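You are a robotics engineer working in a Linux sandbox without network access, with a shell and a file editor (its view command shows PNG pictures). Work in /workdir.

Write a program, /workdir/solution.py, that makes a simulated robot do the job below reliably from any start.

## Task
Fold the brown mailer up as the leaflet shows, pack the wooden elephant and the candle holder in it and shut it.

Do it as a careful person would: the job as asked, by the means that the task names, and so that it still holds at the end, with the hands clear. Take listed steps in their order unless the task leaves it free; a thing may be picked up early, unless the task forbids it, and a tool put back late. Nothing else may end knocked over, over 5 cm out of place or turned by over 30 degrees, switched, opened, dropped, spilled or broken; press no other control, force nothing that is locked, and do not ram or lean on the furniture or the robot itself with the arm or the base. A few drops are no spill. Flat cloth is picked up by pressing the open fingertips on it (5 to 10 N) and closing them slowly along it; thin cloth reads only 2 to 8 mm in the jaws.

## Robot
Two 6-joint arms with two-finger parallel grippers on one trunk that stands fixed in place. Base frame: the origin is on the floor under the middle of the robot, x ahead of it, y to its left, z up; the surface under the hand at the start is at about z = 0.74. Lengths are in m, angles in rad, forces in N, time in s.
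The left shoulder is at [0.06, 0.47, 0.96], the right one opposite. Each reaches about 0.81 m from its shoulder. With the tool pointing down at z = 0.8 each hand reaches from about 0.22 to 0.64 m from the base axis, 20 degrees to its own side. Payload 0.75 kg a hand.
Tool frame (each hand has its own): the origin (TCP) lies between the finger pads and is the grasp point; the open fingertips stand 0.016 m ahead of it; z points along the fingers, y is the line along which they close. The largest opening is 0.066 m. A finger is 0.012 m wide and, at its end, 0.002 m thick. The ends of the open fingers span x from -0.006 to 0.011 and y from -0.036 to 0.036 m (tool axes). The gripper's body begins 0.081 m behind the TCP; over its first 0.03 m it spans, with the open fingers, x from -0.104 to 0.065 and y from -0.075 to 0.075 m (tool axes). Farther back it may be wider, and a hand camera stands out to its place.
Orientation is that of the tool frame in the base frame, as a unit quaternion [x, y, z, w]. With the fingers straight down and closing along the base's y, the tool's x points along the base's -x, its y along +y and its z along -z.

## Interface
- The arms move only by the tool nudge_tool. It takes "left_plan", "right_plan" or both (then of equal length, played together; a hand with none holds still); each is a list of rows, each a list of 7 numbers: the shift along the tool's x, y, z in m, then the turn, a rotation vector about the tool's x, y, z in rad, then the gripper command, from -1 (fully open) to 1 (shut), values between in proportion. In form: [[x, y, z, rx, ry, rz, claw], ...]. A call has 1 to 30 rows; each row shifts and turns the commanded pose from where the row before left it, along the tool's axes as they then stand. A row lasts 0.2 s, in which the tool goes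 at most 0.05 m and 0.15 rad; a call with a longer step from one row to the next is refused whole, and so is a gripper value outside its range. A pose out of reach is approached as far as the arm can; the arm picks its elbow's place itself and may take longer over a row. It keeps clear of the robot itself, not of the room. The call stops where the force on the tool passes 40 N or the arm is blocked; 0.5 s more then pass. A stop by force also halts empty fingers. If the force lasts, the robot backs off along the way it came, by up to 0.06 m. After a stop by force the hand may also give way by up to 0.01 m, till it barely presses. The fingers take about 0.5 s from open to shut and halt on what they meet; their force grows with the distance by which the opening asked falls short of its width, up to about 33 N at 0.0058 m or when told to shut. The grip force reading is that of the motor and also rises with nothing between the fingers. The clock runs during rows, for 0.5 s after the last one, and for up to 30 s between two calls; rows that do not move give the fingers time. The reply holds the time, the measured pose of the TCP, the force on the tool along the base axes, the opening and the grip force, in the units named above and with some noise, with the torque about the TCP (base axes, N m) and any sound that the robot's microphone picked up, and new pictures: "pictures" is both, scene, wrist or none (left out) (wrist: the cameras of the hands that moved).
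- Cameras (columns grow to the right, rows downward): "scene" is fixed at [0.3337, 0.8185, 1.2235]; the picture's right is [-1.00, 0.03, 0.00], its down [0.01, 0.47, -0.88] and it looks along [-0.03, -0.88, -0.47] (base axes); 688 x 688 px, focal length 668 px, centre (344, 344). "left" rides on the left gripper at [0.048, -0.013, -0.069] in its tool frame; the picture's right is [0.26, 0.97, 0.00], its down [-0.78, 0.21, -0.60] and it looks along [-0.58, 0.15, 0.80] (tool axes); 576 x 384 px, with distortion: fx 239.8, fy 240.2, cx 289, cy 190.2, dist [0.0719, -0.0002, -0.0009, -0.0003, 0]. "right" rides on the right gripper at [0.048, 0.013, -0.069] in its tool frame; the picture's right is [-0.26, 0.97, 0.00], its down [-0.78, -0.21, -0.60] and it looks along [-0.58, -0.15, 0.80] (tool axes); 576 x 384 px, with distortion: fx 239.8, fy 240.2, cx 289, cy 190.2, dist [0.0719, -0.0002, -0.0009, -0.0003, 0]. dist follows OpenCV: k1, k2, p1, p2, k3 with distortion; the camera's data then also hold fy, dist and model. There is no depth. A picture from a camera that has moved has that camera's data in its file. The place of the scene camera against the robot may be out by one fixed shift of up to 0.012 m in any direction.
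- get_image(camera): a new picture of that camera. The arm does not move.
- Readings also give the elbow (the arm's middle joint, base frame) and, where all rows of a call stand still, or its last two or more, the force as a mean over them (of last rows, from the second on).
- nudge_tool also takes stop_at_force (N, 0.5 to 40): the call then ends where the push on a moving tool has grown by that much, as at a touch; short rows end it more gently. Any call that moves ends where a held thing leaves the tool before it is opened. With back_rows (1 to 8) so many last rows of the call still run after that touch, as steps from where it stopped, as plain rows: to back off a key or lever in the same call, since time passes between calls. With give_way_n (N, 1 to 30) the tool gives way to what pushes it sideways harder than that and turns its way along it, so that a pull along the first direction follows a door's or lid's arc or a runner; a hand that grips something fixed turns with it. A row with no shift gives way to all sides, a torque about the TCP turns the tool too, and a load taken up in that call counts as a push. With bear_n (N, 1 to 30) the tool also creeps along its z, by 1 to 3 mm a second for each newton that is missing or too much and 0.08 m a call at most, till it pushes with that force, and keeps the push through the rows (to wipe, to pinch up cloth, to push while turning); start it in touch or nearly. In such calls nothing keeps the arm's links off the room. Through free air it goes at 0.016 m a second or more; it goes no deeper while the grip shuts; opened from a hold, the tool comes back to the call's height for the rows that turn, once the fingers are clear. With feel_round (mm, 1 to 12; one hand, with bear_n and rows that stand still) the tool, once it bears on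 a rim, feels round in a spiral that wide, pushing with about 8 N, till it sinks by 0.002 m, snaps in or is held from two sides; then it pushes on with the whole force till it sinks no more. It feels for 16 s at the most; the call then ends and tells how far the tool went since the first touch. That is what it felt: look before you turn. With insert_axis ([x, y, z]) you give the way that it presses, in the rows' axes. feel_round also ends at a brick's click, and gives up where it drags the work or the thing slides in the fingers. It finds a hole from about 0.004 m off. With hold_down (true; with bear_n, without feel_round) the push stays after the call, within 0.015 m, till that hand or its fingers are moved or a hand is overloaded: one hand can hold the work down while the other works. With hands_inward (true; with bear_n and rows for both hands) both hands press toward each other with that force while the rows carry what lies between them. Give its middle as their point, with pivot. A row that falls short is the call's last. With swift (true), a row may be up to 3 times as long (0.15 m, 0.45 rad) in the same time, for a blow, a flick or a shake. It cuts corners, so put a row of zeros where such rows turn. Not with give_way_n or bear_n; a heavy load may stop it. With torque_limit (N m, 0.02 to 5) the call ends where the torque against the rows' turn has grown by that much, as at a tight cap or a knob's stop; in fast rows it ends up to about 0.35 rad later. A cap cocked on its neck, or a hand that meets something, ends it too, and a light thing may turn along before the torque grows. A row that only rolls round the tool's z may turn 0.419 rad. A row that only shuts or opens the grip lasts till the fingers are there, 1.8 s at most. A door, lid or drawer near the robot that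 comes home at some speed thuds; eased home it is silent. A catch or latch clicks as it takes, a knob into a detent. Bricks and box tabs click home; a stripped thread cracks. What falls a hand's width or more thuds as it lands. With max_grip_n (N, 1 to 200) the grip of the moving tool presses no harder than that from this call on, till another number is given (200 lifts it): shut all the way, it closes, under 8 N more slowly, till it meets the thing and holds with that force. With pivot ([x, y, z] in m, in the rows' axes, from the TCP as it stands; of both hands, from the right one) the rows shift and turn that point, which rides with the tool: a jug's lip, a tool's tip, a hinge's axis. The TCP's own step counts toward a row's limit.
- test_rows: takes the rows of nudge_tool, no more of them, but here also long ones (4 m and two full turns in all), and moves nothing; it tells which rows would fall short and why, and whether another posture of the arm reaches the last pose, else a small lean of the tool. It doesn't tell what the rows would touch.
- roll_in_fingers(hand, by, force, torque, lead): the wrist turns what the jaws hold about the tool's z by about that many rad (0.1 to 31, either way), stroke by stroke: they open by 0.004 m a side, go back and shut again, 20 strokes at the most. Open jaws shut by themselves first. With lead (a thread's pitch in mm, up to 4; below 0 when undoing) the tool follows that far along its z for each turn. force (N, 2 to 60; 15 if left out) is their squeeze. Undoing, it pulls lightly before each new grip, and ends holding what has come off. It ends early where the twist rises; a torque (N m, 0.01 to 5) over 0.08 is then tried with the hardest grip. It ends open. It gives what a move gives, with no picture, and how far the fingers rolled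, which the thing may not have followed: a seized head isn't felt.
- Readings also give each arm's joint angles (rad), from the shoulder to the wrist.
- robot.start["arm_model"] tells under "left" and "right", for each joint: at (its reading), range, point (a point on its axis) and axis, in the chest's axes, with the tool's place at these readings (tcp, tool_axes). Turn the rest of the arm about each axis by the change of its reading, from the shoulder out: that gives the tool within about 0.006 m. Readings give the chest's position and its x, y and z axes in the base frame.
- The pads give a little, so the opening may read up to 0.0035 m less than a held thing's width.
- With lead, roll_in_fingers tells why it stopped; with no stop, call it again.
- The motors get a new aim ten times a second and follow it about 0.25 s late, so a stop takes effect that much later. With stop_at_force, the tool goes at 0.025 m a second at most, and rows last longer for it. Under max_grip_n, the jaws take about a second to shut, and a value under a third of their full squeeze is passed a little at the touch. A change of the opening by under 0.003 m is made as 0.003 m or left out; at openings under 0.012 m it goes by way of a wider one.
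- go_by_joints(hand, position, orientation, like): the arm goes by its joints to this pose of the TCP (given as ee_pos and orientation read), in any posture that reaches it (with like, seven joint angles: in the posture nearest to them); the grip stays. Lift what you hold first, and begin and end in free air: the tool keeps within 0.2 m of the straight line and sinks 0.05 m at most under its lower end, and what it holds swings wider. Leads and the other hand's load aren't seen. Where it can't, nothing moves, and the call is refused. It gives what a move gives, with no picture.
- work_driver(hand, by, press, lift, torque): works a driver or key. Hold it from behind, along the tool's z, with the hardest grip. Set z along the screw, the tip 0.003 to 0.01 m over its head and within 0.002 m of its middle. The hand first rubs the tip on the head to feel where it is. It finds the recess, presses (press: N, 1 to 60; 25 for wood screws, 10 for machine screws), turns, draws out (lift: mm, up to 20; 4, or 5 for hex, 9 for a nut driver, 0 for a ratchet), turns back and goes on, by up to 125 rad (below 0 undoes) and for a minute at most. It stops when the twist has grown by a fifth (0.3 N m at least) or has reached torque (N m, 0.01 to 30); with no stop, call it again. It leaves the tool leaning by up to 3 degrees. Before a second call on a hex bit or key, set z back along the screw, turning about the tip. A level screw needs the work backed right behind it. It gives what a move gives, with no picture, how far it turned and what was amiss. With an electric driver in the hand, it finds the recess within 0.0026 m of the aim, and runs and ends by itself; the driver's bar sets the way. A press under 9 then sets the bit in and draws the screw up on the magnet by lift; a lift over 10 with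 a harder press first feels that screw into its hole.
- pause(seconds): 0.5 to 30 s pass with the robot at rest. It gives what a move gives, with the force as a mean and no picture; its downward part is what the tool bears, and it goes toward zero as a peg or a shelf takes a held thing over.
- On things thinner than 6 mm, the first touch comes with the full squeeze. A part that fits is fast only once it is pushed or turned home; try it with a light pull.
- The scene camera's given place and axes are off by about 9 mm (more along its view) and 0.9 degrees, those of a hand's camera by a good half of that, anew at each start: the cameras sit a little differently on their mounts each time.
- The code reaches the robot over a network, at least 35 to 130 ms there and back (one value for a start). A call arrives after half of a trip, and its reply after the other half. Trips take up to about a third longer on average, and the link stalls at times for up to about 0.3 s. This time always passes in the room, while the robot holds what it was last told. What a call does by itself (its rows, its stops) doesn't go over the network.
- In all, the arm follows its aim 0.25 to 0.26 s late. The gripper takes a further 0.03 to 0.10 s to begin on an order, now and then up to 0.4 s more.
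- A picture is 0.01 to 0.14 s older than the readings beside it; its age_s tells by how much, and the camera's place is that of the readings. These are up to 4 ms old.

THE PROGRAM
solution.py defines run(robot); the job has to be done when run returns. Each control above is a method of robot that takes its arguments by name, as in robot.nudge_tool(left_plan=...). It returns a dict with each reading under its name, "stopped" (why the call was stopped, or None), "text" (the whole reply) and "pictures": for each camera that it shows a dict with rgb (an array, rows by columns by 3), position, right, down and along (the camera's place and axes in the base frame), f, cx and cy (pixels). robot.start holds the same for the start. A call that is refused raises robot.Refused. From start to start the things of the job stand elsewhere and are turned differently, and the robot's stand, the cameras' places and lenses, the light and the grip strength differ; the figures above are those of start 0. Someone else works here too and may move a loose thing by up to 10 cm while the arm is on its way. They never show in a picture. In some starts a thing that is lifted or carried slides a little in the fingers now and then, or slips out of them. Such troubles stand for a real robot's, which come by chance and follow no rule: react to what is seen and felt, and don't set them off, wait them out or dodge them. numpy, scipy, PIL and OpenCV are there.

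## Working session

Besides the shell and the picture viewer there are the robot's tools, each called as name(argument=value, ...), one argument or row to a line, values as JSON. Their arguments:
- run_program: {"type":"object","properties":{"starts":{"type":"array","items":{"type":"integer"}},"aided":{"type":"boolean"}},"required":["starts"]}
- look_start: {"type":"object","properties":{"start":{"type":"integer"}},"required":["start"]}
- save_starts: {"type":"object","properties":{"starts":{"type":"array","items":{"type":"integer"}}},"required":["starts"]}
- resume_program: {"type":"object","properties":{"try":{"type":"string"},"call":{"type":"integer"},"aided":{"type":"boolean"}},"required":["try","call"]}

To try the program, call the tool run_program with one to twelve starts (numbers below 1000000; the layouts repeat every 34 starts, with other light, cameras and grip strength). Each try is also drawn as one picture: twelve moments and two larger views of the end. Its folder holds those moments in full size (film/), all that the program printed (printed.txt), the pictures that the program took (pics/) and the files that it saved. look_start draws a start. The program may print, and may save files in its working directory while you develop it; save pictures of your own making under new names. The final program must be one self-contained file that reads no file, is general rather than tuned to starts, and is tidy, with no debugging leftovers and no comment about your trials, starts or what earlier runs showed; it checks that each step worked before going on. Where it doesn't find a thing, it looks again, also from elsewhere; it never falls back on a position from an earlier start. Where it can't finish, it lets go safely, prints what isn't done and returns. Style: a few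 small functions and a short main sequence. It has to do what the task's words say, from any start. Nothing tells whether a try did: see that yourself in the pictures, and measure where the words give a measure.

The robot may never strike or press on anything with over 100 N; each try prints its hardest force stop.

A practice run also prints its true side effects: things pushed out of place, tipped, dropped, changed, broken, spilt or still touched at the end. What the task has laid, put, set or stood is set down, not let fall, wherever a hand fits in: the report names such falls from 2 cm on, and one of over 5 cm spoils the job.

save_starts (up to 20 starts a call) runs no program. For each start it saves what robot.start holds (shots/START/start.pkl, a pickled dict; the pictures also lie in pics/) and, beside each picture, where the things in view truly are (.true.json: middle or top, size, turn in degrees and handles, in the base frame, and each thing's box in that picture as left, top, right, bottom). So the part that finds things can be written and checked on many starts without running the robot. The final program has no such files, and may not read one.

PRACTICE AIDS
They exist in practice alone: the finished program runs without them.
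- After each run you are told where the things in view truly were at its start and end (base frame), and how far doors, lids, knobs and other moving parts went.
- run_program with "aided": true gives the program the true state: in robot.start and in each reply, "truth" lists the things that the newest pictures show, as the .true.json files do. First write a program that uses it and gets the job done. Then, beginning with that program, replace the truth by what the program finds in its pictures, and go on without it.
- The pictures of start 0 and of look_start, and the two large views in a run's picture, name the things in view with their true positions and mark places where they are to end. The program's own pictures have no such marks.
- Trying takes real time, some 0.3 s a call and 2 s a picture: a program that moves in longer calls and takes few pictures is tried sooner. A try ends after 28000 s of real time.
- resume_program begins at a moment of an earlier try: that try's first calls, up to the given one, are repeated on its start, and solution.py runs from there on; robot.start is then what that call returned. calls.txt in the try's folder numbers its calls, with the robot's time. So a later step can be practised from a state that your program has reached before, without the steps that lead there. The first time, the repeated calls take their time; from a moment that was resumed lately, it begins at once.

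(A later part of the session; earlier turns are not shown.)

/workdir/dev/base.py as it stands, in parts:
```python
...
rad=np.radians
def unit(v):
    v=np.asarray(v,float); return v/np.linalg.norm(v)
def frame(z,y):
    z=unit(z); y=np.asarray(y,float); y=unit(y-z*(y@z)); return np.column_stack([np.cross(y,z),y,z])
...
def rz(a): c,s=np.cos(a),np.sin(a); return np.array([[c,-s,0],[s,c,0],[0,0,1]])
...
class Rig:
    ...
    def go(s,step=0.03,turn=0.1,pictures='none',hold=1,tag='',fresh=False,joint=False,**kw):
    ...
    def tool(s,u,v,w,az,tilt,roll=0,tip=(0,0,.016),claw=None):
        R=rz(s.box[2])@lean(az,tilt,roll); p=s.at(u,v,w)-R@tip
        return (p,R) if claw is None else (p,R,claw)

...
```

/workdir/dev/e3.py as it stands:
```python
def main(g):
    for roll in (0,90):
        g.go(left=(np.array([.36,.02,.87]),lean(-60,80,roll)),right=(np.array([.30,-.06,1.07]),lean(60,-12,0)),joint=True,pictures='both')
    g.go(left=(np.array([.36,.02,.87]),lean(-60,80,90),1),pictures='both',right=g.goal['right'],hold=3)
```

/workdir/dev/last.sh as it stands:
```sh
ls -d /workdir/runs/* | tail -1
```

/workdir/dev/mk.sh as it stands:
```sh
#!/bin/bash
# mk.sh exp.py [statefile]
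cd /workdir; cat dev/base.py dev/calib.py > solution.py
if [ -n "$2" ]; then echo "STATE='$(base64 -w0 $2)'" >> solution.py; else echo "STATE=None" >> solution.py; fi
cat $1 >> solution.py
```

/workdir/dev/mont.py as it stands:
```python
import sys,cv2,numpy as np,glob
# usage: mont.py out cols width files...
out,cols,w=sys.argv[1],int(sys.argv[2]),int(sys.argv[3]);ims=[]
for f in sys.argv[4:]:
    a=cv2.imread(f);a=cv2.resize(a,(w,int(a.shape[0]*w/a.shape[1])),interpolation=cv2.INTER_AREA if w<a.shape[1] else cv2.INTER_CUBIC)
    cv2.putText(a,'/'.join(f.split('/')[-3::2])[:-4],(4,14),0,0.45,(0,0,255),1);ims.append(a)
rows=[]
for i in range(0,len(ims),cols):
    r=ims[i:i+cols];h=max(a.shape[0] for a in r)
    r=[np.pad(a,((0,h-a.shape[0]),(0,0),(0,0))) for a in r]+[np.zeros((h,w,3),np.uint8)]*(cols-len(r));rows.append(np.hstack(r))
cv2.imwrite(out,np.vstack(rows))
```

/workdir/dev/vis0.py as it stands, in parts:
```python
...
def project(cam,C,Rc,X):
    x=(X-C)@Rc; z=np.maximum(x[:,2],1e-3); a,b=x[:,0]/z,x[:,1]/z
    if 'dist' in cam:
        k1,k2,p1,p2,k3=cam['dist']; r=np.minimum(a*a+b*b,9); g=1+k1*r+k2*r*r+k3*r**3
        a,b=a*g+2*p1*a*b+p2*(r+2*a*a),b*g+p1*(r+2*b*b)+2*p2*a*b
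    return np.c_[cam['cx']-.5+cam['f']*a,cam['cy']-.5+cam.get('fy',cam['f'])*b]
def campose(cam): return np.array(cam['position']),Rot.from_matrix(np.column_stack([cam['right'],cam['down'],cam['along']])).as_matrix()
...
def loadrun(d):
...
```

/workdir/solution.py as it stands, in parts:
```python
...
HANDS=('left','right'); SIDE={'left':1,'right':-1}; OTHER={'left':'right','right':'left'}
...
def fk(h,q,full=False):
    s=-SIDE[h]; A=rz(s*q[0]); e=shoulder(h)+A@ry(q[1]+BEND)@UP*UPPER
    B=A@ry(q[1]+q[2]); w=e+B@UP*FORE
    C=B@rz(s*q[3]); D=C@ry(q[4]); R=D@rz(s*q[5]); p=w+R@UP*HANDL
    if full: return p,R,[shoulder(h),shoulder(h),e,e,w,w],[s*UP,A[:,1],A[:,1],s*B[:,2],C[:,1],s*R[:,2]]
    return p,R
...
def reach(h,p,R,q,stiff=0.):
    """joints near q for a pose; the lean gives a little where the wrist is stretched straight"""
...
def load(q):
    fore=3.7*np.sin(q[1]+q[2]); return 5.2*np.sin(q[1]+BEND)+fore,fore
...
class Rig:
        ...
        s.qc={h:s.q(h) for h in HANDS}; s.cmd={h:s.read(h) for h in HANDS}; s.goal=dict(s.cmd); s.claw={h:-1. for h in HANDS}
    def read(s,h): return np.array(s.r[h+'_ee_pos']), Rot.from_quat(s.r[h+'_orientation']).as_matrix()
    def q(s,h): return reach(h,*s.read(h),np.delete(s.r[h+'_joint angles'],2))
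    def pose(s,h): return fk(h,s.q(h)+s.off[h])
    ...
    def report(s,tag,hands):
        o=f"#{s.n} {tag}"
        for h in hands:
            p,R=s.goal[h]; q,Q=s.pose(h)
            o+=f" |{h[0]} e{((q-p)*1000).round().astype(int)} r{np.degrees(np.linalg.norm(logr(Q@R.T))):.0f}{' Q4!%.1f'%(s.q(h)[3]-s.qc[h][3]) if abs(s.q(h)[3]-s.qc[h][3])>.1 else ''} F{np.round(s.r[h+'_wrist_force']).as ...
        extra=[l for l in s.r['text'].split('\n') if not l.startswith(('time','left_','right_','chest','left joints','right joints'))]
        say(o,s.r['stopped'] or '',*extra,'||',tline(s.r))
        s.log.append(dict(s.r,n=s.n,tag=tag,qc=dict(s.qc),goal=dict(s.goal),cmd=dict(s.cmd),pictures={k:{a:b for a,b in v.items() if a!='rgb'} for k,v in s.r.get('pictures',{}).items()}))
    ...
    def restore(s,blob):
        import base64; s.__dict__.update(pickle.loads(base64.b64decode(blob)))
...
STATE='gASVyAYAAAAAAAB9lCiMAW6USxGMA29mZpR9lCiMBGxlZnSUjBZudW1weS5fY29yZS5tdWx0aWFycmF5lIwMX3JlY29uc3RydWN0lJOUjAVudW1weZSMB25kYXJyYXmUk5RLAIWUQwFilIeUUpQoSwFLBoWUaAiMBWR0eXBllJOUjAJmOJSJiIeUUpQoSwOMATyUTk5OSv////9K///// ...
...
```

View /workdir/pics/a.png

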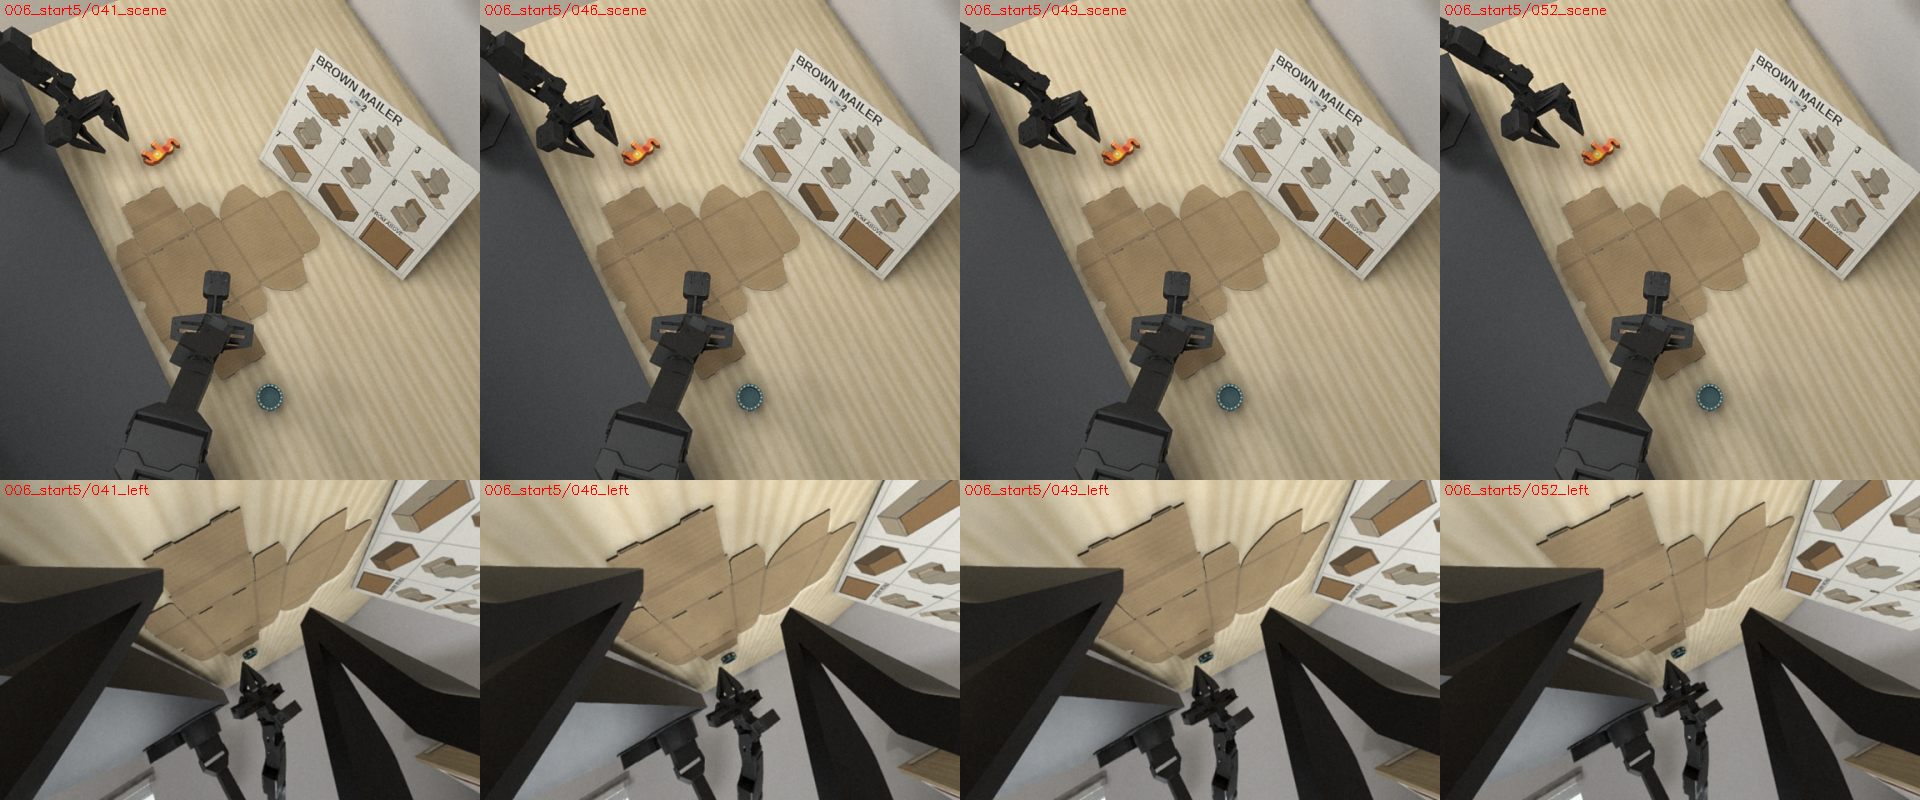

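```bash
cd /workdir; cat > dev/dry.py <<'E'
import sys,os,pickle,numpy as np
os.makedirs('/tmp/dry',exist_ok=True);src=open('/workdir/solution.py').read();os.chdir('/tmp/dry')
M={};exec(compile(src,'solution.py','exec'),M);globals().update(M)
class Fake:
    def __init__(s): s.start=pickle.load(open('/workdir/shots/5/start.pkl','rb'));s.g=None;s.frames=[]
    def reply(s):
        g=s.g;r=dict(stopped=None,text='',time=0,pictures={})
        for h in HANDS:
            q=g.qd[h]-g.off[h] if h in g.qd else reach(h,*g.goal[h],g.qc[h])-g.off[h];p,R=fk(h,q)
            r.update({h+'_ee_pos':p,h+'_orientation':Rot.from_matrix(R).as_quat(),h+'_joint angles':np.insert(q,2,0),h+'_wrist_force':[0,0,0],h+'_grip_width':.033*(1-g.claw[h])})
        return r
    def nudge_tool(s,**kw): return s.reply()
f=Fake();g=Rig(f);f.g=g
if STATE: g.restore(STATE);g.r=f.reply()
g.dry=True
rep=g.report
def report(tag,hands):
    f.frames.append((tag,{h:list(g.path[h]) if h in g.path else [(g.q(h)+g.off[h],g.claw[h])] for h in HANDS},g.box.copy(),dict(getattr(g,'fold',{}))));rep(tag,hands)
g.report=report
try: main(g)
except RuntimeError as e: print('FAIL',e)
pickle.dump(f.frames,open('/tmp/dry/frames.pkl','wb'));print('calls',g.n)
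if os.path.exists('/workdir/dev/check.py'): exec(open('/workdir/dev/check.py').read())
E
sed -i 's/\[.30,-.06,1.07\]),lean(60,-12,0)/[.29,-.08,1.05]),lean(60,-10,0)/' dev/e3.py; dev/mk.sh dev/e3.py runs/006_start5/state_cal.pkl; python3 dev/dry.py
```

```text
calls 20
```

resume_program(
  try="006_start5",
  call=17,
)

```text
start 5: the program ran to its end; ended at 80 s after 3 calls; force stops 0; side effects: none; picture: runs/008_start5/film.png
truly, at the start (base frame, m): brown mailer middle [0.315, -0.041, 0.741], turned -87.0 degrees; wooden elephant middle [0.385, 0.263, 0.748], turned -159.0 degrees; brown mailer inside top [0.319, -0.04, 0.743], turned -87.0 degrees; candle holder middle [0.342, -0.339, 0.75], turned -90.0 degrees; brown mailer right inner wall middle [0.325, -0.231, 0.741], turned to 0.0 degrees (shut 90.0, open 0.0); brown mailer right wall top middle [0.323, -0.198, 0.741], turned to 0.0 degrees (shut 90.0, open 0.0); brown mailer right back ear middle [0.409, -0.152, 0.741], turned to 0.0 degrees (shut 90.0, open 0.0); brown mailer right outer wall middle [0.321, -0.164, 0.741], turned to -0.0 degrees (shut 90.0, open 0.0); brown mailer right lid wing middle [0.498, -0.136, 0.741], turned to 0.0 degrees (shut 90.0, open 0.0); brown mailer right front ear middle [0.233, -0.161, 0.741], turned to -0.0 degrees (shut 90.0, open 0.0); brown mailer left outer wall middle [0.308, 0.083, 0.741], turned to -0.0 degrees (shut 90.0, open 0.0); brown mailer left wall top middle [0.306, 0.117, 0.741], turned to 0.0 degrees (shut 90.0, open 0.0); brown mailer left front ear middle [0.22, 0.071, 0.741], turned to -0.0 degrees (shut 90.0, open 0.0); brown mailer left inner wall middle [0.304, 0.15, 0.741], turned to 0.0 degrees (shut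 90.0, open 0.0); brown mailer back wall middle [0.404, -0.036, 0.741], turned to -0.0 degrees (shut 90.0, open 0.0); brown mailer left back ear middle [0.397, 0.08, 0.741], turned to 0.0 degrees (shut 90.0, open 0.0)
truly, at the end (base frame, m): brown mailer middle [0.315, -0.041, 0.741], turned -87.0 degrees; wooden elephant middle [0.385, 0.263, 0.748], turned -159.0 degrees; brown mailer inside top [0.319, -0.04, 0.743], turned -87.0 degrees; candle holder middle [0.342, -0.339, 0.75], turned -90.0 degrees; brown mailer left back ear middle [0.397, 0.08, 0.741], turned to 0.0 degrees (shut 90.0, open 0.0); brown mailer left outer wall middle [0.308, 0.083, 0.741], turned to -0.0 degrees (shut 90.0, open 0.0); brown mailer back wall middle [0.404, -0.036, 0.741], turned to -0.0 degrees (shut 90.0, open 0.0); brown mailer left wall top middle [0.306, 0.117, 0.741], turned to 0.0 degrees (shut 90.0, open 0.0); brown mailer left inner wall middle [0.304, 0.15, 0.741], turned to 0.0 degrees (shut 90.0, open 0.0); brown mailer left front ear middle [0.22, 0.071, 0.741], turned to -0.0 degrees (shut 90.0, open 0.0); brown mailer front wall middle [0.225, -0.045, 0.741], turned to 0.0 degrees (shut 90.0, open 0.0); brown mailer left lid wing middle [0.487, 0.073, 0.741], turned to 0.0 degrees (shut 90.0, open 0.0); brown mailer lid middle [0.492, -0.031, 0.741], turned to -0.0 degrees (shut 90.0, open 0.0); brown mailer right back ear middle [0.409, -0.152, 0.741], turned to 0.0 degrees (shut 90.0, open 0.0); brown mailer right outer wall middle [0.321, -0.164, 0.741], turned to -0.0 degrees (shut 90.0, open 0.0); brown mailer right lid wing middle [0.498, -0.136, 0.741], turned to 0.0 degrees (shut 90.0, open 0.0)
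truly, parts that move: brown mailer right inner wall turns from 90 (shut) to 0 (open) degrees: 0 at the start, 0 to 0 on the way, 0 at the end; brown mailer right wall top turns from 90 (shut) to 0 (open) degrees: 0 at the start, 0 to 0 on the way, 0 at the end; brown mailer right back ear turns from 90 (shut) to 0 (open) degrees: 0 at the start, 0 to 0 on the way, 0 at the end; brown mailer right outer wall turns from 90 (shut) to 0 (open) degrees: -0 at the start, -0 to -0 on the way, -0 at the end; brown mailer right lid wing turns from 90 (shut) to 0 (open) degrees: 0 at the start, 0 to 0 on the way, 0 at the end; brown mailer right front ear turns from 90 (shut) to 0 (open) degrees: -0 at the start, -0 to -0 on the way, -0 at the end; brown mailer left outer wall turns from 90 (shut) to 0 (open) degrees: -0 at the start, -0 to -0 on the way, -0 at the end; brown mailer left wall top turns from 90 (shut) to 0 (open) degrees: 0 at the start, 0 to 0 on the way, 0 at the end
```

```bash
cd /workdir; L=$(dev/last.sh); echo $L; cat $L/out.txt | sed 's/?.*//' | cut -c1-220; rm pics/a.png; python3 dev/mont.py pics/a.png 3 600 $(ls $L/pics/*_scene.png | tail -n 3) $(ls $L/pics/*_right.png | tail -n 3)
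```

```text
/workdir/runs/008_start5
#18  |l e[-1  2  1] r0 F[-4  7  5] w66 |r e[ 1  0 -1] r1 F[ -7 -13  -6] w66  ||  
#19  |l e[-1  0  1] r0 F[-2  3  4] w66 |r e[ 1  0 -1] r1 F[-6 -9 -4] w66  ||  
#20  |l e[-1 -1  1] r0 F[-2  4  4] w0 |r e[ 1  0 -1] r1 F[-5 -7 -2] w66  ||  
```

View /workdir/pics/a.png

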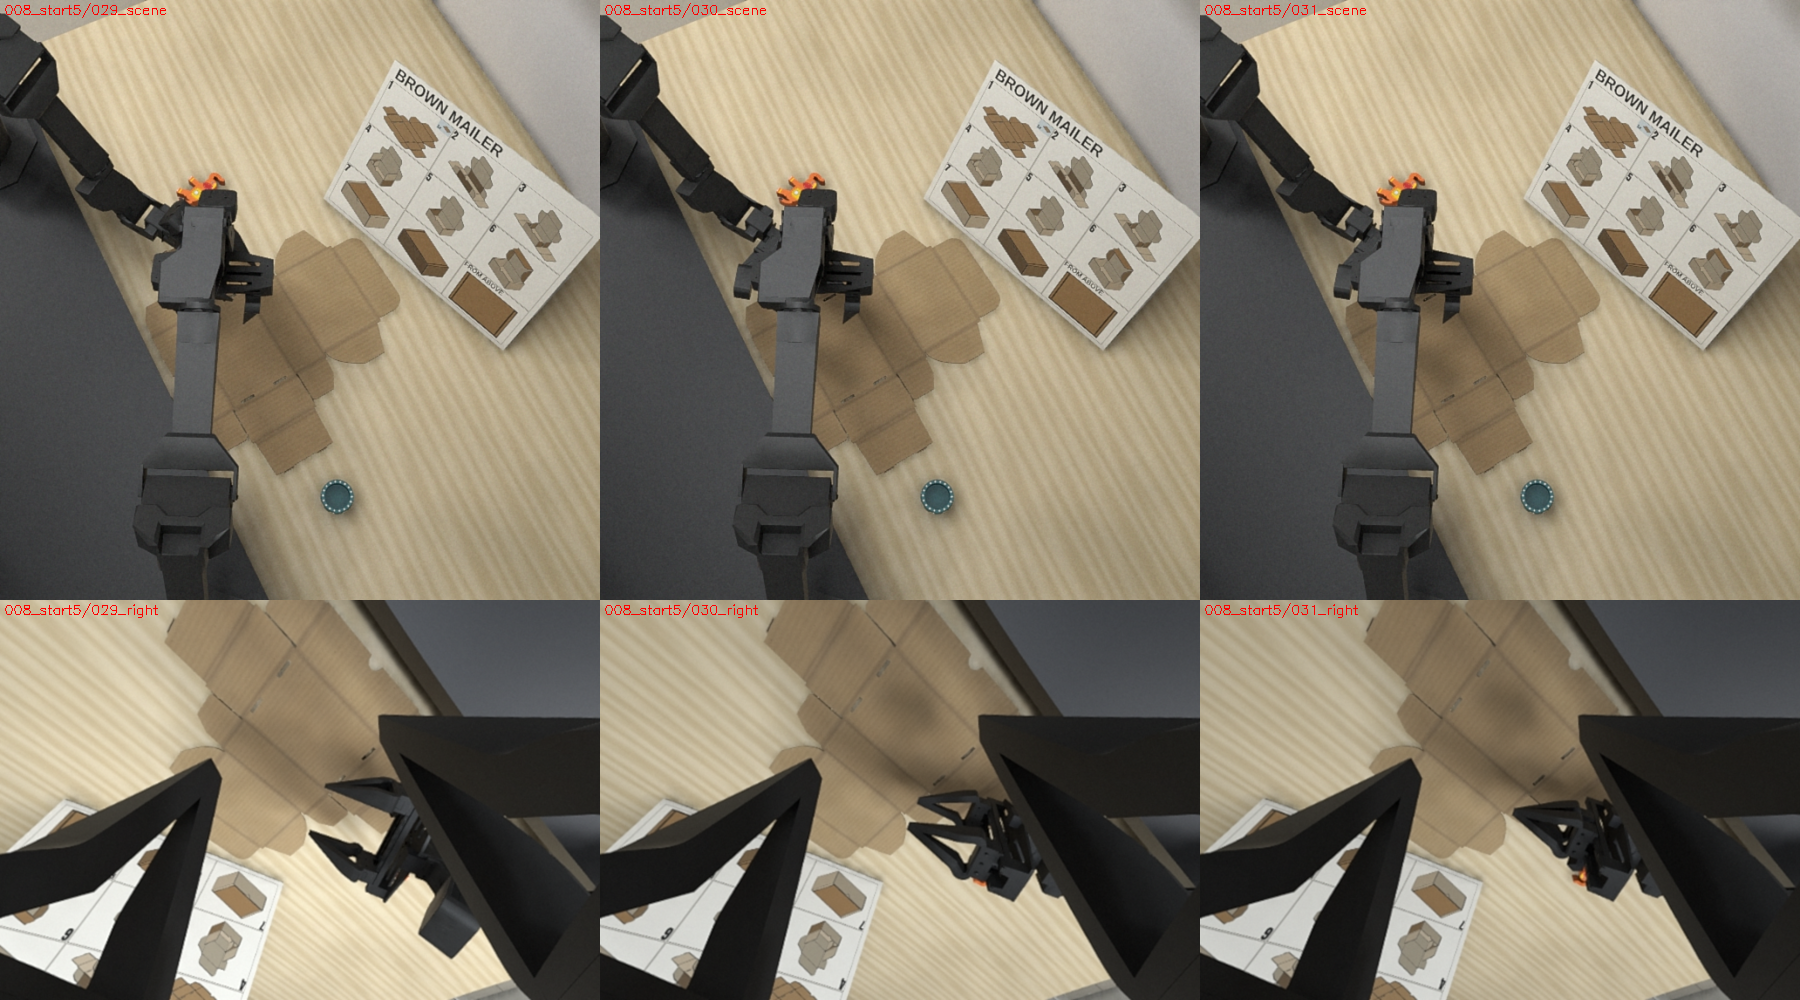

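```bash
cd /workdir; cat > dev/e3.py <<'E'
def main(g):
    g.box=np.zeros(3)
    C=np.array([0.3337,0.8185,1.2235]); p=np.array([.46,.40,.90]); v=unit(p-[.06,0,0]-C); z=unit(np.array([1,0,0])-v*v[0])
    for y,c in ((np.cross(z,v),-1),(np.cross(z,v),1),(v,1)):
        R=frame(z,y)
        if R[2,0]>0: R=R@rz(np.pi)
        g.go(left=(p,R,c),joint=True,pictures='scene',hold=3)
E
dev/mk.sh dev/e3.py; python3 dev/dry.py
```

```text
calls 3
```

run_program(
  starts=[0],
)

```text
start 0: the program ran to its end; ended at 12 s after 3 calls; force stops 0; side effects: none; picture: runs/009_start0/film.png
truly, at the start (base frame, m): brown mailer middle [0.241, -0.037, 0.741], turned -86.0 degrees; wooden elephant middle [0.362, 0.354, 0.748], turned 130.0 degrees; brown mailer inside top [0.245, -0.037, 0.743], turned -86.0 degrees; candle holder middle [0.346, -0.295, 0.75], turned -88.0 degrees; brown mailer right outer wall middle [0.25, -0.161, 0.741], turned to -0.0 degrees (shut 90.0, open 0.0); brown mailer left outer wall middle [0.232, 0.087, 0.741], turned to -0.0 degrees (shut 90.0, open 0.0); brown mailer right back ear middle [0.337, -0.146, 0.741], turned to 0.0 degrees (shut 90.0, open 0.0); brown mailer left wall top middle [0.23, 0.121, 0.741], turned to 0.0 degrees (shut 90.0, open 0.0); brown mailer left back ear middle [0.321, 0.085, 0.741], turned to 0.0 degrees (shut 90.0, open 0.0); brown mailer back wall middle [0.331, -0.03, 0.741], turned to -0.0 degrees (shut 90.0, open 0.0); brown mailer left inner wall middle [0.228, 0.154, 0.741], turned to 0.0 degrees (shut 90.0, open 0.0); brown mailer right wall top middle [0.252, -0.194, 0.741], turned to 0.0 degrees (shut 90.0, open 0.0); brown mailer right front ear middle [0.162, -0.159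, 0.741], turned to -0.0 degrees (shut 90.0, open 0.0); brown mailer front wall middle [0.152, -0.043, 0.741], turned to 0.0 degrees (shut 90.0, open 0.0); brown mailer right inner wall middle [0.255, -0.228, 0.741], turned to 0.0 degrees (shut 90.0, open 0.0); brown mailer left front ear middle [0.145, 0.073, 0.741], turned to -0.0 degrees (shut 90.0, open 0.0)
truly, at the end (base frame, m): brown mailer middle [0.241, -0.037, 0.741], turned -86.0 degrees; wooden elephant middle [0.362, 0.354, 0.748], turned 130.0 degrees; brown mailer inside top [0.245, -0.037, 0.743], turned -86.0 degrees; candle holder middle [0.346, -0.295, 0.75], turned -88.0 degrees; brown mailer right outer wall middle [0.25, -0.161, 0.741], turned to -0.0 degrees (shut 90.0, open 0.0); brown mailer right back ear middle [0.337, -0.146, 0.741], turned to 0.0 degrees (shut 90.0, open 0.0); brown mailer back wall middle [0.331, -0.03, 0.741], turned to -0.0 degrees (shut 90.0, open 0.0); brown mailer right wall top middle [0.252, -0.194, 0.741], turned to 0.0 degrees (shut 90.0, open 0.0); brown mailer right inner wall middle [0.255, -0.228, 0.741], turned to 0.0 degrees (shut 90.0, open 0.0); brown mailer right lid wing middle [0.427, -0.128, 0.741], turned to 0.0 degrees (shut 90.0, open 0.0); brown mailer lid middle [0.418, -0.024, 0.741], turned to -0.0 degrees (shut 90.0, open 0.0); brown mailer left back ear middle [0.321, 0.085, 0.741], turned to 0.0 degrees (shut 90.0, open 0.0); brown mailer left outer wall middle [0.232, 0.087, 0.741], turned to -0.0 degrees (shut 90.0, open 0.0); brown mailer left lid wing middle [0.412, 0.08, 0.741], turned to 0.0 degrees (shut 90.0, open 0.0); brown mailer left inner wall middle [0.228, 0.154, 0.741], turned to 0.0 degrees (shut 90.0, open 0.0); brown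 mailer left wall top middle [0.23, 0.121, 0.741], turned to 0.0 degrees (shut 90.0, open 0.0)
truly, parts that move: brown mailer right outer wall turns from 90 (shut) to 0 (open) degrees: -0 at the start, -0 to -0 on the way, -0 at the end; brown mailer left outer wall turns from 90 (shut) to 0 (open) degrees: -0 at the start, -0 to -0 on the way, -0 at the end; brown mailer right back ear turns from 90 (shut) to 0 (open) degrees: 0 at the start, 0 to 0 on the way, 0 at the end; brown mailer left wall top turns from 90 (shut) to 0 (open) degrees: 0 at the start, 0 to 0 on the way, 0 at the end; brown mailer left back ear turns from 90 (shut) to 0 (open) degrees: 0 at the start, 0 to 0 on the way, 0 at the end; brown mailer back wall turns from 90 (shut) to 0 (open) degrees: -0 at the start, -0 to -0 on the way, -0 at the end; brown mailer left inner wall turns from 90 (shut) to 0 (open) degrees: 0 at the start, 0 to 0 on the way, 0 at the end; brown mailer right wall top turns from 90 (shut) to 0 (open) degrees: 0 at the start, 0 to 0 on the way, 0 at the end
```

```bash
cd /workdir; L=$(dev/last.sh); cat $L/out.txt; python3 - $L <<'E'
import sys;sys.path.insert(0,'dev')
from vis0 import *
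log=loadrun(sys.argv[1]);o=[]
for r,ax in zip(log,(1,1,0)):
    cam=r['pictures']['scene'];p=np.array(r['left_ee_pos']);R=Rot.from_quat(r['left_orientation']).as_matrix()
    A,Z=np.meshgrid(np.arange(-.12,.12,.0004),np.arange(-.24,.04,.0004))
    X=p+A[...,None]*R[:,ax]+Z[...,None]*R[:,2];uv=project(cam,*campose(cam),X.reshape(-1,3)).reshape(*A.shape,2).astype('f')
    im=cv2.remap(cam['rgb'][...,::-1].copy(),uv[...,0],uv[...,1],cv2.INTER_CUBIC);im=(255*(im/255.)**.6).astype('u1')
    im[::25,::25]=(0,0,255)
    for i in range(0,600,50):cv2.putText(im,str(i*2//5-120),(i-8,10),0,.35,(0,0,255));im[::50,i:i+2]=(0,0,255)
    for i in range(50,700,50):cv2.putText(im,str(i*2//5-240),(0,i+4),0,.35,(0,0,255))
    o.append(im)
cv2.imwrite('pics/a.png',np.hstack(o))
E
```

```text
#1  |l e[-1 -2  0] r1 F[ 5 -1  2] w66  ||  ?F,B,lfe,rfe,lbe,rbe,lo,lt,li,ro,rt,ri,lid,lw,rw,tk
#2  |l e[-2 -2  1] r1 F[ 2 -1  2] w0  ||  ?F,B,lfe,rfe,lbe,rbe,lo,lt,li,ro,rt,ri,lid,lw,rw,tk
#3  |l e[-2  0 -2] r1 F[0 0 4] w0  ||  ?F,B,lfe,rfe,lbe,rbe,lo,lt,li,ro,rt,ri,lid,lw,rw,tk
```

View /workdir/pics/a.png

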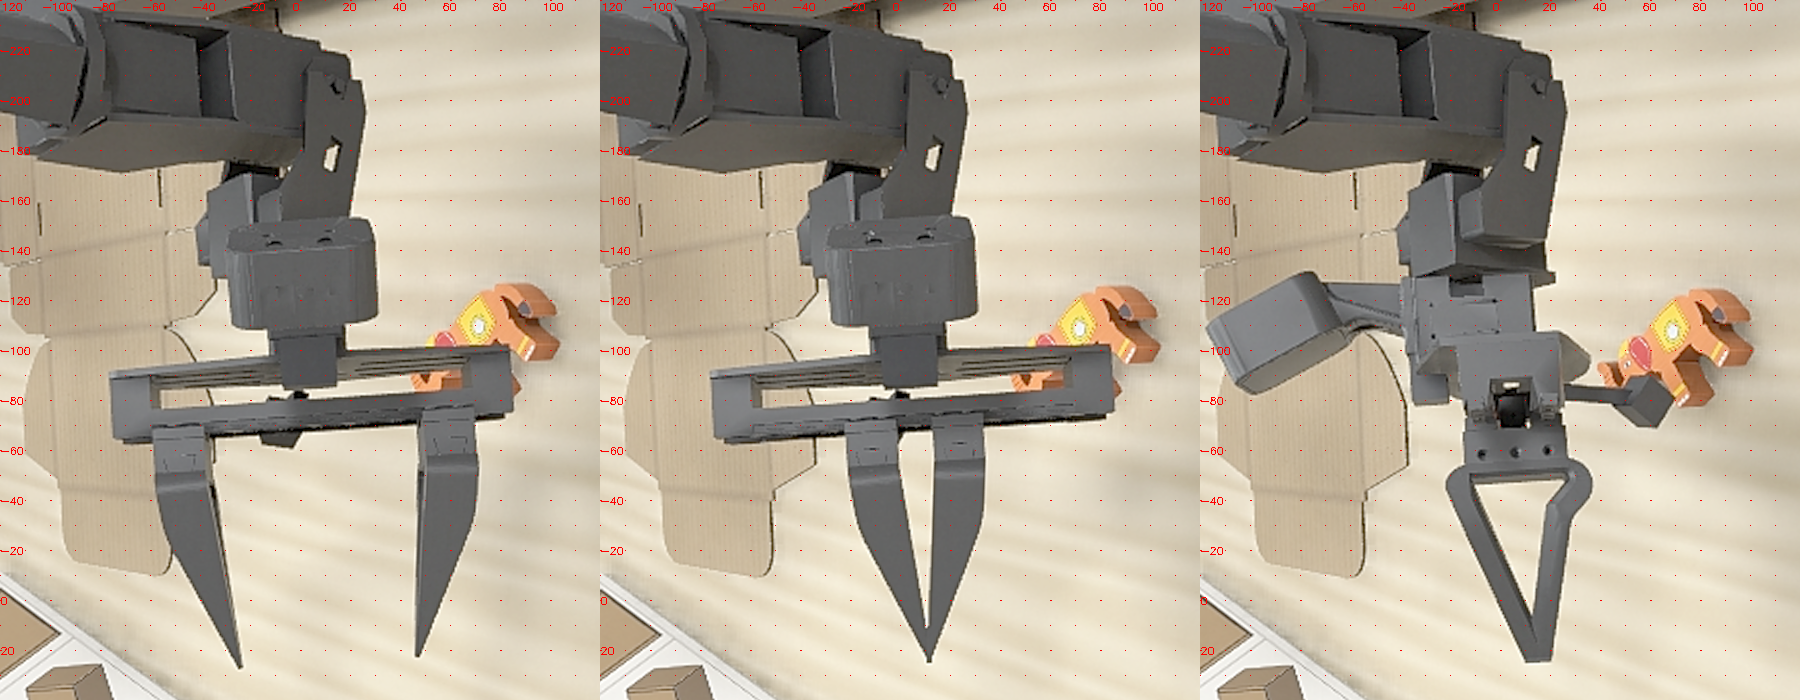

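```bash
cd /workdir; cat > dev/e2.py <<'E'
def main(g):
    A=(-80,58,-90)
    R=g.tool(0,0,0,*A)[1]; tip=(0.002,-np.sign(R[2,1])*.034,.016)
    g.go(right=g.tool(0,-30,60,70,15,claw=1),left=g.tool(0,245,50,*A,tip=tip),tag='pre',joint=True)
    for w in(10,4,0,-6): g.go(right=g.tool(0,-30,w,70,15),tag=f'hold {w}')
    for w in(10,4,0,-4): g.go(left=g.tool(0,235,w,*A,tip=tip),tag=f'down {w}',pictures='both' if w==-4 else 'none')
    for v in(225,220,215,210): g.go(left=g.tool(0,v,-3,*A,tip=tip),tag=f'in {v}',step=.003,pictures='both' if v==210 else 'none')
    for w in(0,3,6,10,20,30): g.go(left=g.tool(0,210,w,*A,tip=tip),tag=f'up {w}',step=.003,pictures='both' if w in(10,30) else 'none')
E
dev/mk.sh dev/e2.py runs/006_start5/state_cal.pkl; python3 dev/dry.py
```

```text
calls 36
```

resume_program(
  try="006_start5",
  call=17,
  aided=true,
)

```text
start 5: the program ran to its end; ended at 96 s after 19 calls; force stops 0; side effects: gift box is still touched; picture: runs/010_start5/film.png
truly, at the start (base frame, m): brown mailer middle [0.315, -0.041, 0.741], turned -87.0 degrees; wooden elephant middle [0.385, 0.263, 0.748], turned -159.0 degrees; brown mailer inside top [0.319, -0.04, 0.743], turned -87.0 degrees; candle holder middle [0.342, -0.339, 0.75], turned -90.0 degrees; brown mailer right inner wall middle [0.325, -0.231, 0.741], turned to 0.0 degrees (shut 90.0, open 0.0); brown mailer right wall top middle [0.323, -0.198, 0.741], turned to 0.0 degrees (shut 90.0, open 0.0); brown mailer right back ear middle [0.409, -0.152, 0.741], turned to 0.0 degrees (shut 90.0, open 0.0); brown mailer right outer wall middle [0.321, -0.164, 0.741], turned to -0.0 degrees (shut 90.0, open 0.0); brown mailer right lid wing middle [0.498, -0.136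, 0.741], turned to 0.0 degrees (shut 90.0, open 0.0); brown mailer right front ear middle [0.233, -0.161, 0.741], turned to -0.0 degrees (shut 90.0, open 0.0); brown mailer left outer wall middle [0.308, 0.083, 0.741], turned to -0.0 degrees (shut 90.0, open 0.0); brown mailer left wall top middle [0.306, 0.117, 0.741], turned to 0.0 degrees (shut 90.0, open 0.0); brown mailer left front ear middle [0.22, 0.071, 0.741], turned to -0.0 degrees (shut 90.0, open 0.0); brown mailer left inner wall middle [0.304, 0.15, 0.741], turned to 0.0 degrees (shut 90.0, open 0.0); brown mailer back wall middle [0.404, -0.036, 0.741], turned to -0.0 degrees (shut 90.0, open 0.0); brown mailer left back ear middle [0.397, 0.08, 0.741], turned to 0.0 degrees (shut 90.0, open 0.0)
truly, at the end (base frame, m): brown mailer middle [0.321, -0.042, 0.741], turned -87.0 degrees; wooden elephant middle [0.385, 0.263, 0.748], turned -159.0 degrees; brown mailer inside top [0.325, -0.042, 0.743], turned -87.0 degrees; candle holder middle [0.342, -0.339, 0.75], turned -90.0 degrees; brown mailer left inner wall middle [0.31, 0.149, 0.743], turned to 0.7 degrees (shut 90.0, open 0.0); brown mailer left wall top middle [0.312, 0.116, 0.742], turned to 0.6 degrees (shut 90.0, open 0.0); brown mailer right outer wall middle [0.328, -0.166, 0.742], turned to 0.0 degrees (shut 90.0, open 0.0); brown mailer front wall middle [0.232, -0.047, 0.742], turned to 0.0 degrees (shut 90.0, open 0.0); brown mailer back wall middle [0.41, -0.037, 0.741], turned to 0.0 degrees (shut 90.0, open 0.0); brown mailer left outer wall middle [0.314, 0.082, 0.742], turned to 0.2 degrees (shut 90.0, open 0.0); brown mailer right front ear middle [0.239, -0.163, 0.742], turned to 0.0 degrees (shut 90.0, open 0.0); brown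 mailer right back ear middle [0.415, -0.153, 0.742], turned to 0.0 degrees (shut 90.0, open 0.0); brown mailer right wall top middle [0.33, -0.199, 0.742], turned to -0.0 degrees (shut 90.0, open 0.0); brown mailer left front ear middle [0.226, 0.069, 0.742], turned to 0.0 degrees (shut 90.0, open 0.0); brown mailer left back ear middle [0.402, 0.079, 0.742], turned to 0.0 degrees (shut 90.0, open 0.0); brown mailer right inner wall middle [0.332, -0.233, 0.742], turned to -0.0 degrees (shut 90.0, open 0.0)
truly, parts that move: brown mailer right inner wall turns from 90 (shut) to 0 (open) degrees: 0 at the start, 0 to 0 on the way, -0 at the end; brown mailer right wall top turns from 90 (shut) to 0 (open) degrees: 0 at the start, 0 to 0 on the way, -0 at the end; brown mailer right back ear turns from 90 (shut) to 0 (open) degrees: 0 at the start, 0 to 0 on the way, 0 at the end; brown mailer right outer wall turns from 90 (shut) to 0 (open) degrees: -0 at the start, -0 to 0.1 on the way, 0 at the end; brown mailer right lid wing turns from 90 (shut) to 0 (open) degrees: 0 at the start, 0 to 0 on the way, 0 at the end; brown mailer right front ear turns from 90 (shut) to 0 (open) degrees: -0 at the start, -0 to -0 on the way, 0 at the end; brown mailer left outer wall turns from 90 (shut) to 0 (open) degrees: -0 at the start, -0 to 1 on the way, 0.2 at the end; brown mailer left wall top turns from 90 (shut) to 0 (open) degrees: 0 at the start, 0 to 1.7 on the way, 0.6 at the end
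```

```bash
cd /workdir; L=$(dev/last.sh); echo $L; cat $L/out.txt | sed 's/?.*//' | cut -c1-220; rm pics/a.png; python3 dev/mont.py pics/a.png 4 450 $(ls $L/pics/*_left.png | tail -n 4)
```

```text
/workdir/runs/010_start5
#18 pre |l e[5 3 3] r2 F[ 3 -1  3] w66 |r e[ 1 -2  0] r0 F[-5 -8  2] w0  || [0.315, -0.041, 0.741] 3 tilt 0  
#19 hold 10 |r e[ 2 -2  0] r0 F[2 2 3] w0  || [0.315, -0.041, 0.741] 3 tilt 0  
#20 hold 4 |r e[ 1 -2  2] r0 F[-4 -5 10] w0  || [0.315, -0.04, 0.741] 3 tilt 0  
#21 hold 0 |r e[ 2 -2  6] r0 F[ -6 -10  15] w0  || [0.315, -0.04, 0.741] 3 tilt 0  
#22 hold -6 |r e[ 4  2 12] r1 F[-7 -9 17] w0  || [0.317, -0.036, 0.741] 3 tilt 0  
#23 down 10 |l e[0 2 2] r1 F[-4  2  6] w66  || [0.318, -0.035, 0.741] 3 tilt 0  
#24 down 4 |l e[0 1 2] r1 F[-3  3  7] w66  || [0.318, -0.035, 0.741] 3 tilt 0  
#25 down 0 |l e[0 1 2] r0 F[-4  3  6] w66  || [0.318, -0.035, 0.741] 3 tilt 0  
#26 down -4 |l e[1 1 4] r0 F[-6  6 11] w66  || [0.318, -0.035, 0.741] 3 tilt 0  
#27 in 225 |l e[0 1 3] r0 F[-5  4  0] w66  || [0.318, -0.035, 0.741] 3 tilt 0  
#28 in 220 |l e[3 6 3] r1 F[-6 15 11] w66  || [0.318, -0.035, 0.741] 3 tilt 0  
#29 in 215 |l e[6 8 3] r2 F[-7 20 14] w65  || [0.32, -0.038, 0.741] 3 tilt 0  
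#30 in 210 |l e[7 8 3] r2 F[-5 21 14] w65  || [0.321, -0.042, 0.741] 3 tilt 0  
#31 up 0 |l e[7 8 0] r2 F[ 6  9 -3] w66  || [0.321, -0.042, 0.741] 3 tilt 0  
#32 up 3 |l e[ 3  8 -3] r1 F[ 5  8 -8] w66  || [0.321, -0.042, 0.741] 3 tilt 0  
#33 up 6 |l e[ 2  7 -5] r1 F[  5   8 -10] w66  || [0.321, -0.042, 0.741] 3 tilt 0 lo=1 
#34 up 10 |l e[ 2  7 -5] r1 F[ 5  6 -8] w66  || [0.321, -0.042, 0.741] 3 tilt 0 lo=1 lt=2 li=2 
#35 up 20 |l e[-1  1  0] r0 F[ 4 -2 -7] w66  || [0.321, -0.042, 0.741] 3 tilt 0 lt=1 li=1 
#36 up 30 |l e[-2  0  0] r0 F[ 5 -3 -8] w66  || [0.321, -0.042, 0.741] 3 tilt 0 lt=1 li=1 
```

View /workdir/pics/a.png

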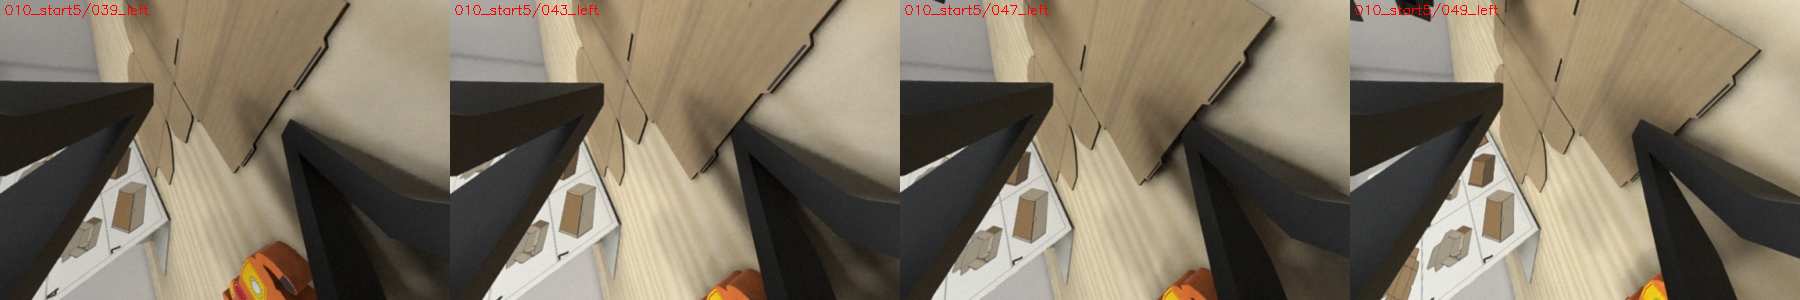

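```bash
cd /workdir; cat > dev/e2.py <<'E'
def main(g):
    g.box=np.array([.3224,-.0408,.05])
    g.go(right=g.tool(0,-40,60,70,15,claw=1),tag='pre',joint=True)
    for w in(10,2): g.go(right=g.tool(0,-40,w,70,15),tag=f'hold {w}')
    for (u,e,A,cl) in((82,144,(-85,30,-90),-1),(0,220,(-85,8,-90),1)):
        R=g.tool(0,0,0,*A)[1]; tip=(0.002,-np.sign(R[2,1])*.034*(cl<0),.016)
        g.go(left=g.tool(u,e+20,70,*A,tip=tip,claw=cl),tag='pre',joint=True)
        g.go(left=[g.tool(u,e+12,10,*A,tip=tip),g.tool(u,e+12,-3,*A,tip=tip)],tag='down',step=.01)
        for v in(2,-2,-5): g.go(left=g.tool(u,e+v,-3,*A,tip=tip),tag=f'in {v}',step=.003)
        for v,w in((-5,3),(-6,8),(-8,13),(-12,18),(-18,23)): g.go(left=g.tool(u,e+v,w,*A,tip=tip),tag=f'up {w}',step=.003,pictures='wrist' if w in(8,23) else 'none')
        if u:
            arc=lambda a,r=42:g.tool(u,90+r*np.cos(rad(a))+2*np.sin(rad(a)),1.5+r*np.sin(rad(a))-2*np.cos(rad(a)),*A,tip=tip)
            a0=30
            for a in(45,70,95,120,145):
                g.go(left=[arc(b) for b in np.arange(a0,a+1,5)],tag=f'fold {a}',step=.006)
                g.go(left=[arc(b) for b in np.arange(a,14,-10)],tag='back',step=.01); a0=20
            g.r=g.robot.pause(seconds=20);g.n+=1;g.report('wait',[])
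            g.go(left=[g.tool(u,e+30,20,*A,tip=tip),g.tool(u,e+30,90,*A,tip=tip)],tag='away')
E
dev/mk.sh dev/e2.py runs/006_start5/state_cal.pkl; sed -i 's/    def nudge_tool(s,\*\*kw): return s.reply()/    def nudge_tool(s,**kw): return s.reply()\n    pause=get_image=nudge_tool/' dev/dry.py; python3 dev/dry.py
```

```text
calls 52
```

resume_program(
  try="006_start5",
  call=17,
  aided=true,
)

```text
start 5: the program ran to its end; ended at 161 s after 35 calls; force stops 0; side effects: gift box is still touched; gift box left inner is still touched; picture: runs/011_start5/film.png
truly, at the start (base frame, m): brown mailer middle [0.315, -0.041, 0.741], turned -87.0 degrees; wooden elephant middle [0.385, 0.263, 0.748], turned -159.0 degrees; brown mailer inside top [0.319, -0.04, 0.743], turned -87.0 degrees; candle holder middle [0.342, -0.339, 0.75], turned -90.0 degrees; brown mailer right inner wall middle [0.325, -0.231, 0.741], turned to 0.0 degrees (shut 90.0, open 0.0); brown mailer right wall top middle [0.323, -0.198, 0.741], turned to 0.0 degrees (shut 90.0, open 0.0); brown mailer right back ear middle [0.409, -0.152, 0.741], turned to 0.0 degrees (shut 90.0, open 0.0); brown mailer right outer wall middle [0.321, -0.164, 0.741], turned to -0.0 degrees (shut 90.0, open 0.0); brown mailer right lid wing middle [0.498, -0.136, 0.741], turned to 0.0 degrees (shut 90.0, open 0.0); brown mailer right front ear middle [0.233, -0.161, 0.741], turned to -0.0 degrees (shut 90.0, open 0.0); brown mailer left outer wall middle [0.308, 0.083, 0.741], turned to -0.0 degrees (shut 90.0, open 0.0); brown mailer left wall top middle [0.306, 0.117, 0.741], turned to 0.0 degrees (shut 90.0, open 0.0); brown mailer left front ear middle [0.22, 0.071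, 0.741], turned to -0.0 degrees (shut 90.0, open 0.0); brown mailer left inner wall middle [0.304, 0.15, 0.741], turned to 0.0 degrees (shut 90.0, open 0.0); brown mailer back wall middle [0.404, -0.036, 0.741], turned to -0.0 degrees (shut 90.0, open 0.0); brown mailer left back ear middle [0.397, 0.08, 0.741], turned to 0.0 degrees (shut 90.0, open 0.0)
truly, at the end (base frame, m): brown mailer middle [0.32, -0.044, 0.741], turned -89.0 degrees; wooden elephant middle [0.385, 0.263, 0.748], turned -159.0 degrees; candle holder middle [0.342, -0.339, 0.75], turned -90.0 degrees; brown mailer left inner wall middle [0.316, 0.145, 0.753], turned to 10.0 degrees (shut 90.0, open 0.0); brown mailer left wall top middle [0.316, 0.113, 0.742], turned to 9.4 degrees (shut 90.0, open 0.0); brown mailer right outer wall middle [0.323, -0.168, 0.742], turned to 0.0 degrees (shut 90.0, open 0.0); brown mailer front wall middle [0.231, -0.046, 0.742], turned to 0.0 degrees (shut 90.0, open 0.0); brown mailer back wall middle [0.41, -0.042, 0.742], turned to 0.0 degrees (shut 90.0, open 0.0); brown mailer left outer wall middle [0.317, 0.08, 0.741], turned to -0.0 degrees (shut 90.0, open 0.0); brown mailer right front ear middle [0.235, -0.162, 0.742], turned to 0.0 degrees (shut 90.0, open 0.0); brown mailer right back ear middle [0.411, -0.158, 0.742], turned to 0.0 degrees (shut 90.0, open 0.0); brown mailer right wall top middle [0.324, -0.202, 0.742], turned to 0.0 degrees (shut 90.0, open 0.0); brown mailer left front ear middle [0.229, 0.07, 0.742], turned to 0.0 degrees (shut 90.0, open 0.0); brown mailer left back ear middle [0.405, 0.074, 0.742], turned to 0.1 degrees (shut 90.0, open 0.0); brown mailer right inner wall middle [0.325, -0.235, 0.742], turned to -0.0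 degrees (shut 90.0, open 0.0); brown mailer lid middle [0.497, -0.04, 0.742], turned to -0.0 degrees (shut 90.0, open 0.0)
truly, parts that move: brown mailer right inner wall turns from 90 (shut) to 0 (open) degrees: 0 at the start, 0 to 0 on the way, -0 at the end; brown mailer right wall top turns from 90 (shut) to 0 (open) degrees: 0 at the start, 0 to 0 on the way, 0 at the end; brown mailer right back ear turns from 90 (shut) to 0 (open) degrees: 0 at the start, 0 to 0 on the way, 0 at the end; brown mailer right outer wall turns from 90 (shut) to 0 (open) degrees: -0 at the start, -0 to -0 on the way, 0 at the end; brown mailer right lid wing turns from 90 (shut) to 0 (open) degrees: 0 at the start, 0 to 0 on the way, 0 at the end; brown mailer right front ear turns from 90 (shut) to 0 (open) degrees: -0 at the start, -0 to -0 on the way, 0 at the end; brown mailer left outer wall turns from 90 (shut) to 0 (open) degrees: -0 at the start, -0 to 1.2 on the way, -0 at the end; brown mailer left wall top turns from 90 (shut) to 0 (open) degrees: 0 at the start, 0 to 9.4 on the way, 9.4 at the end
```

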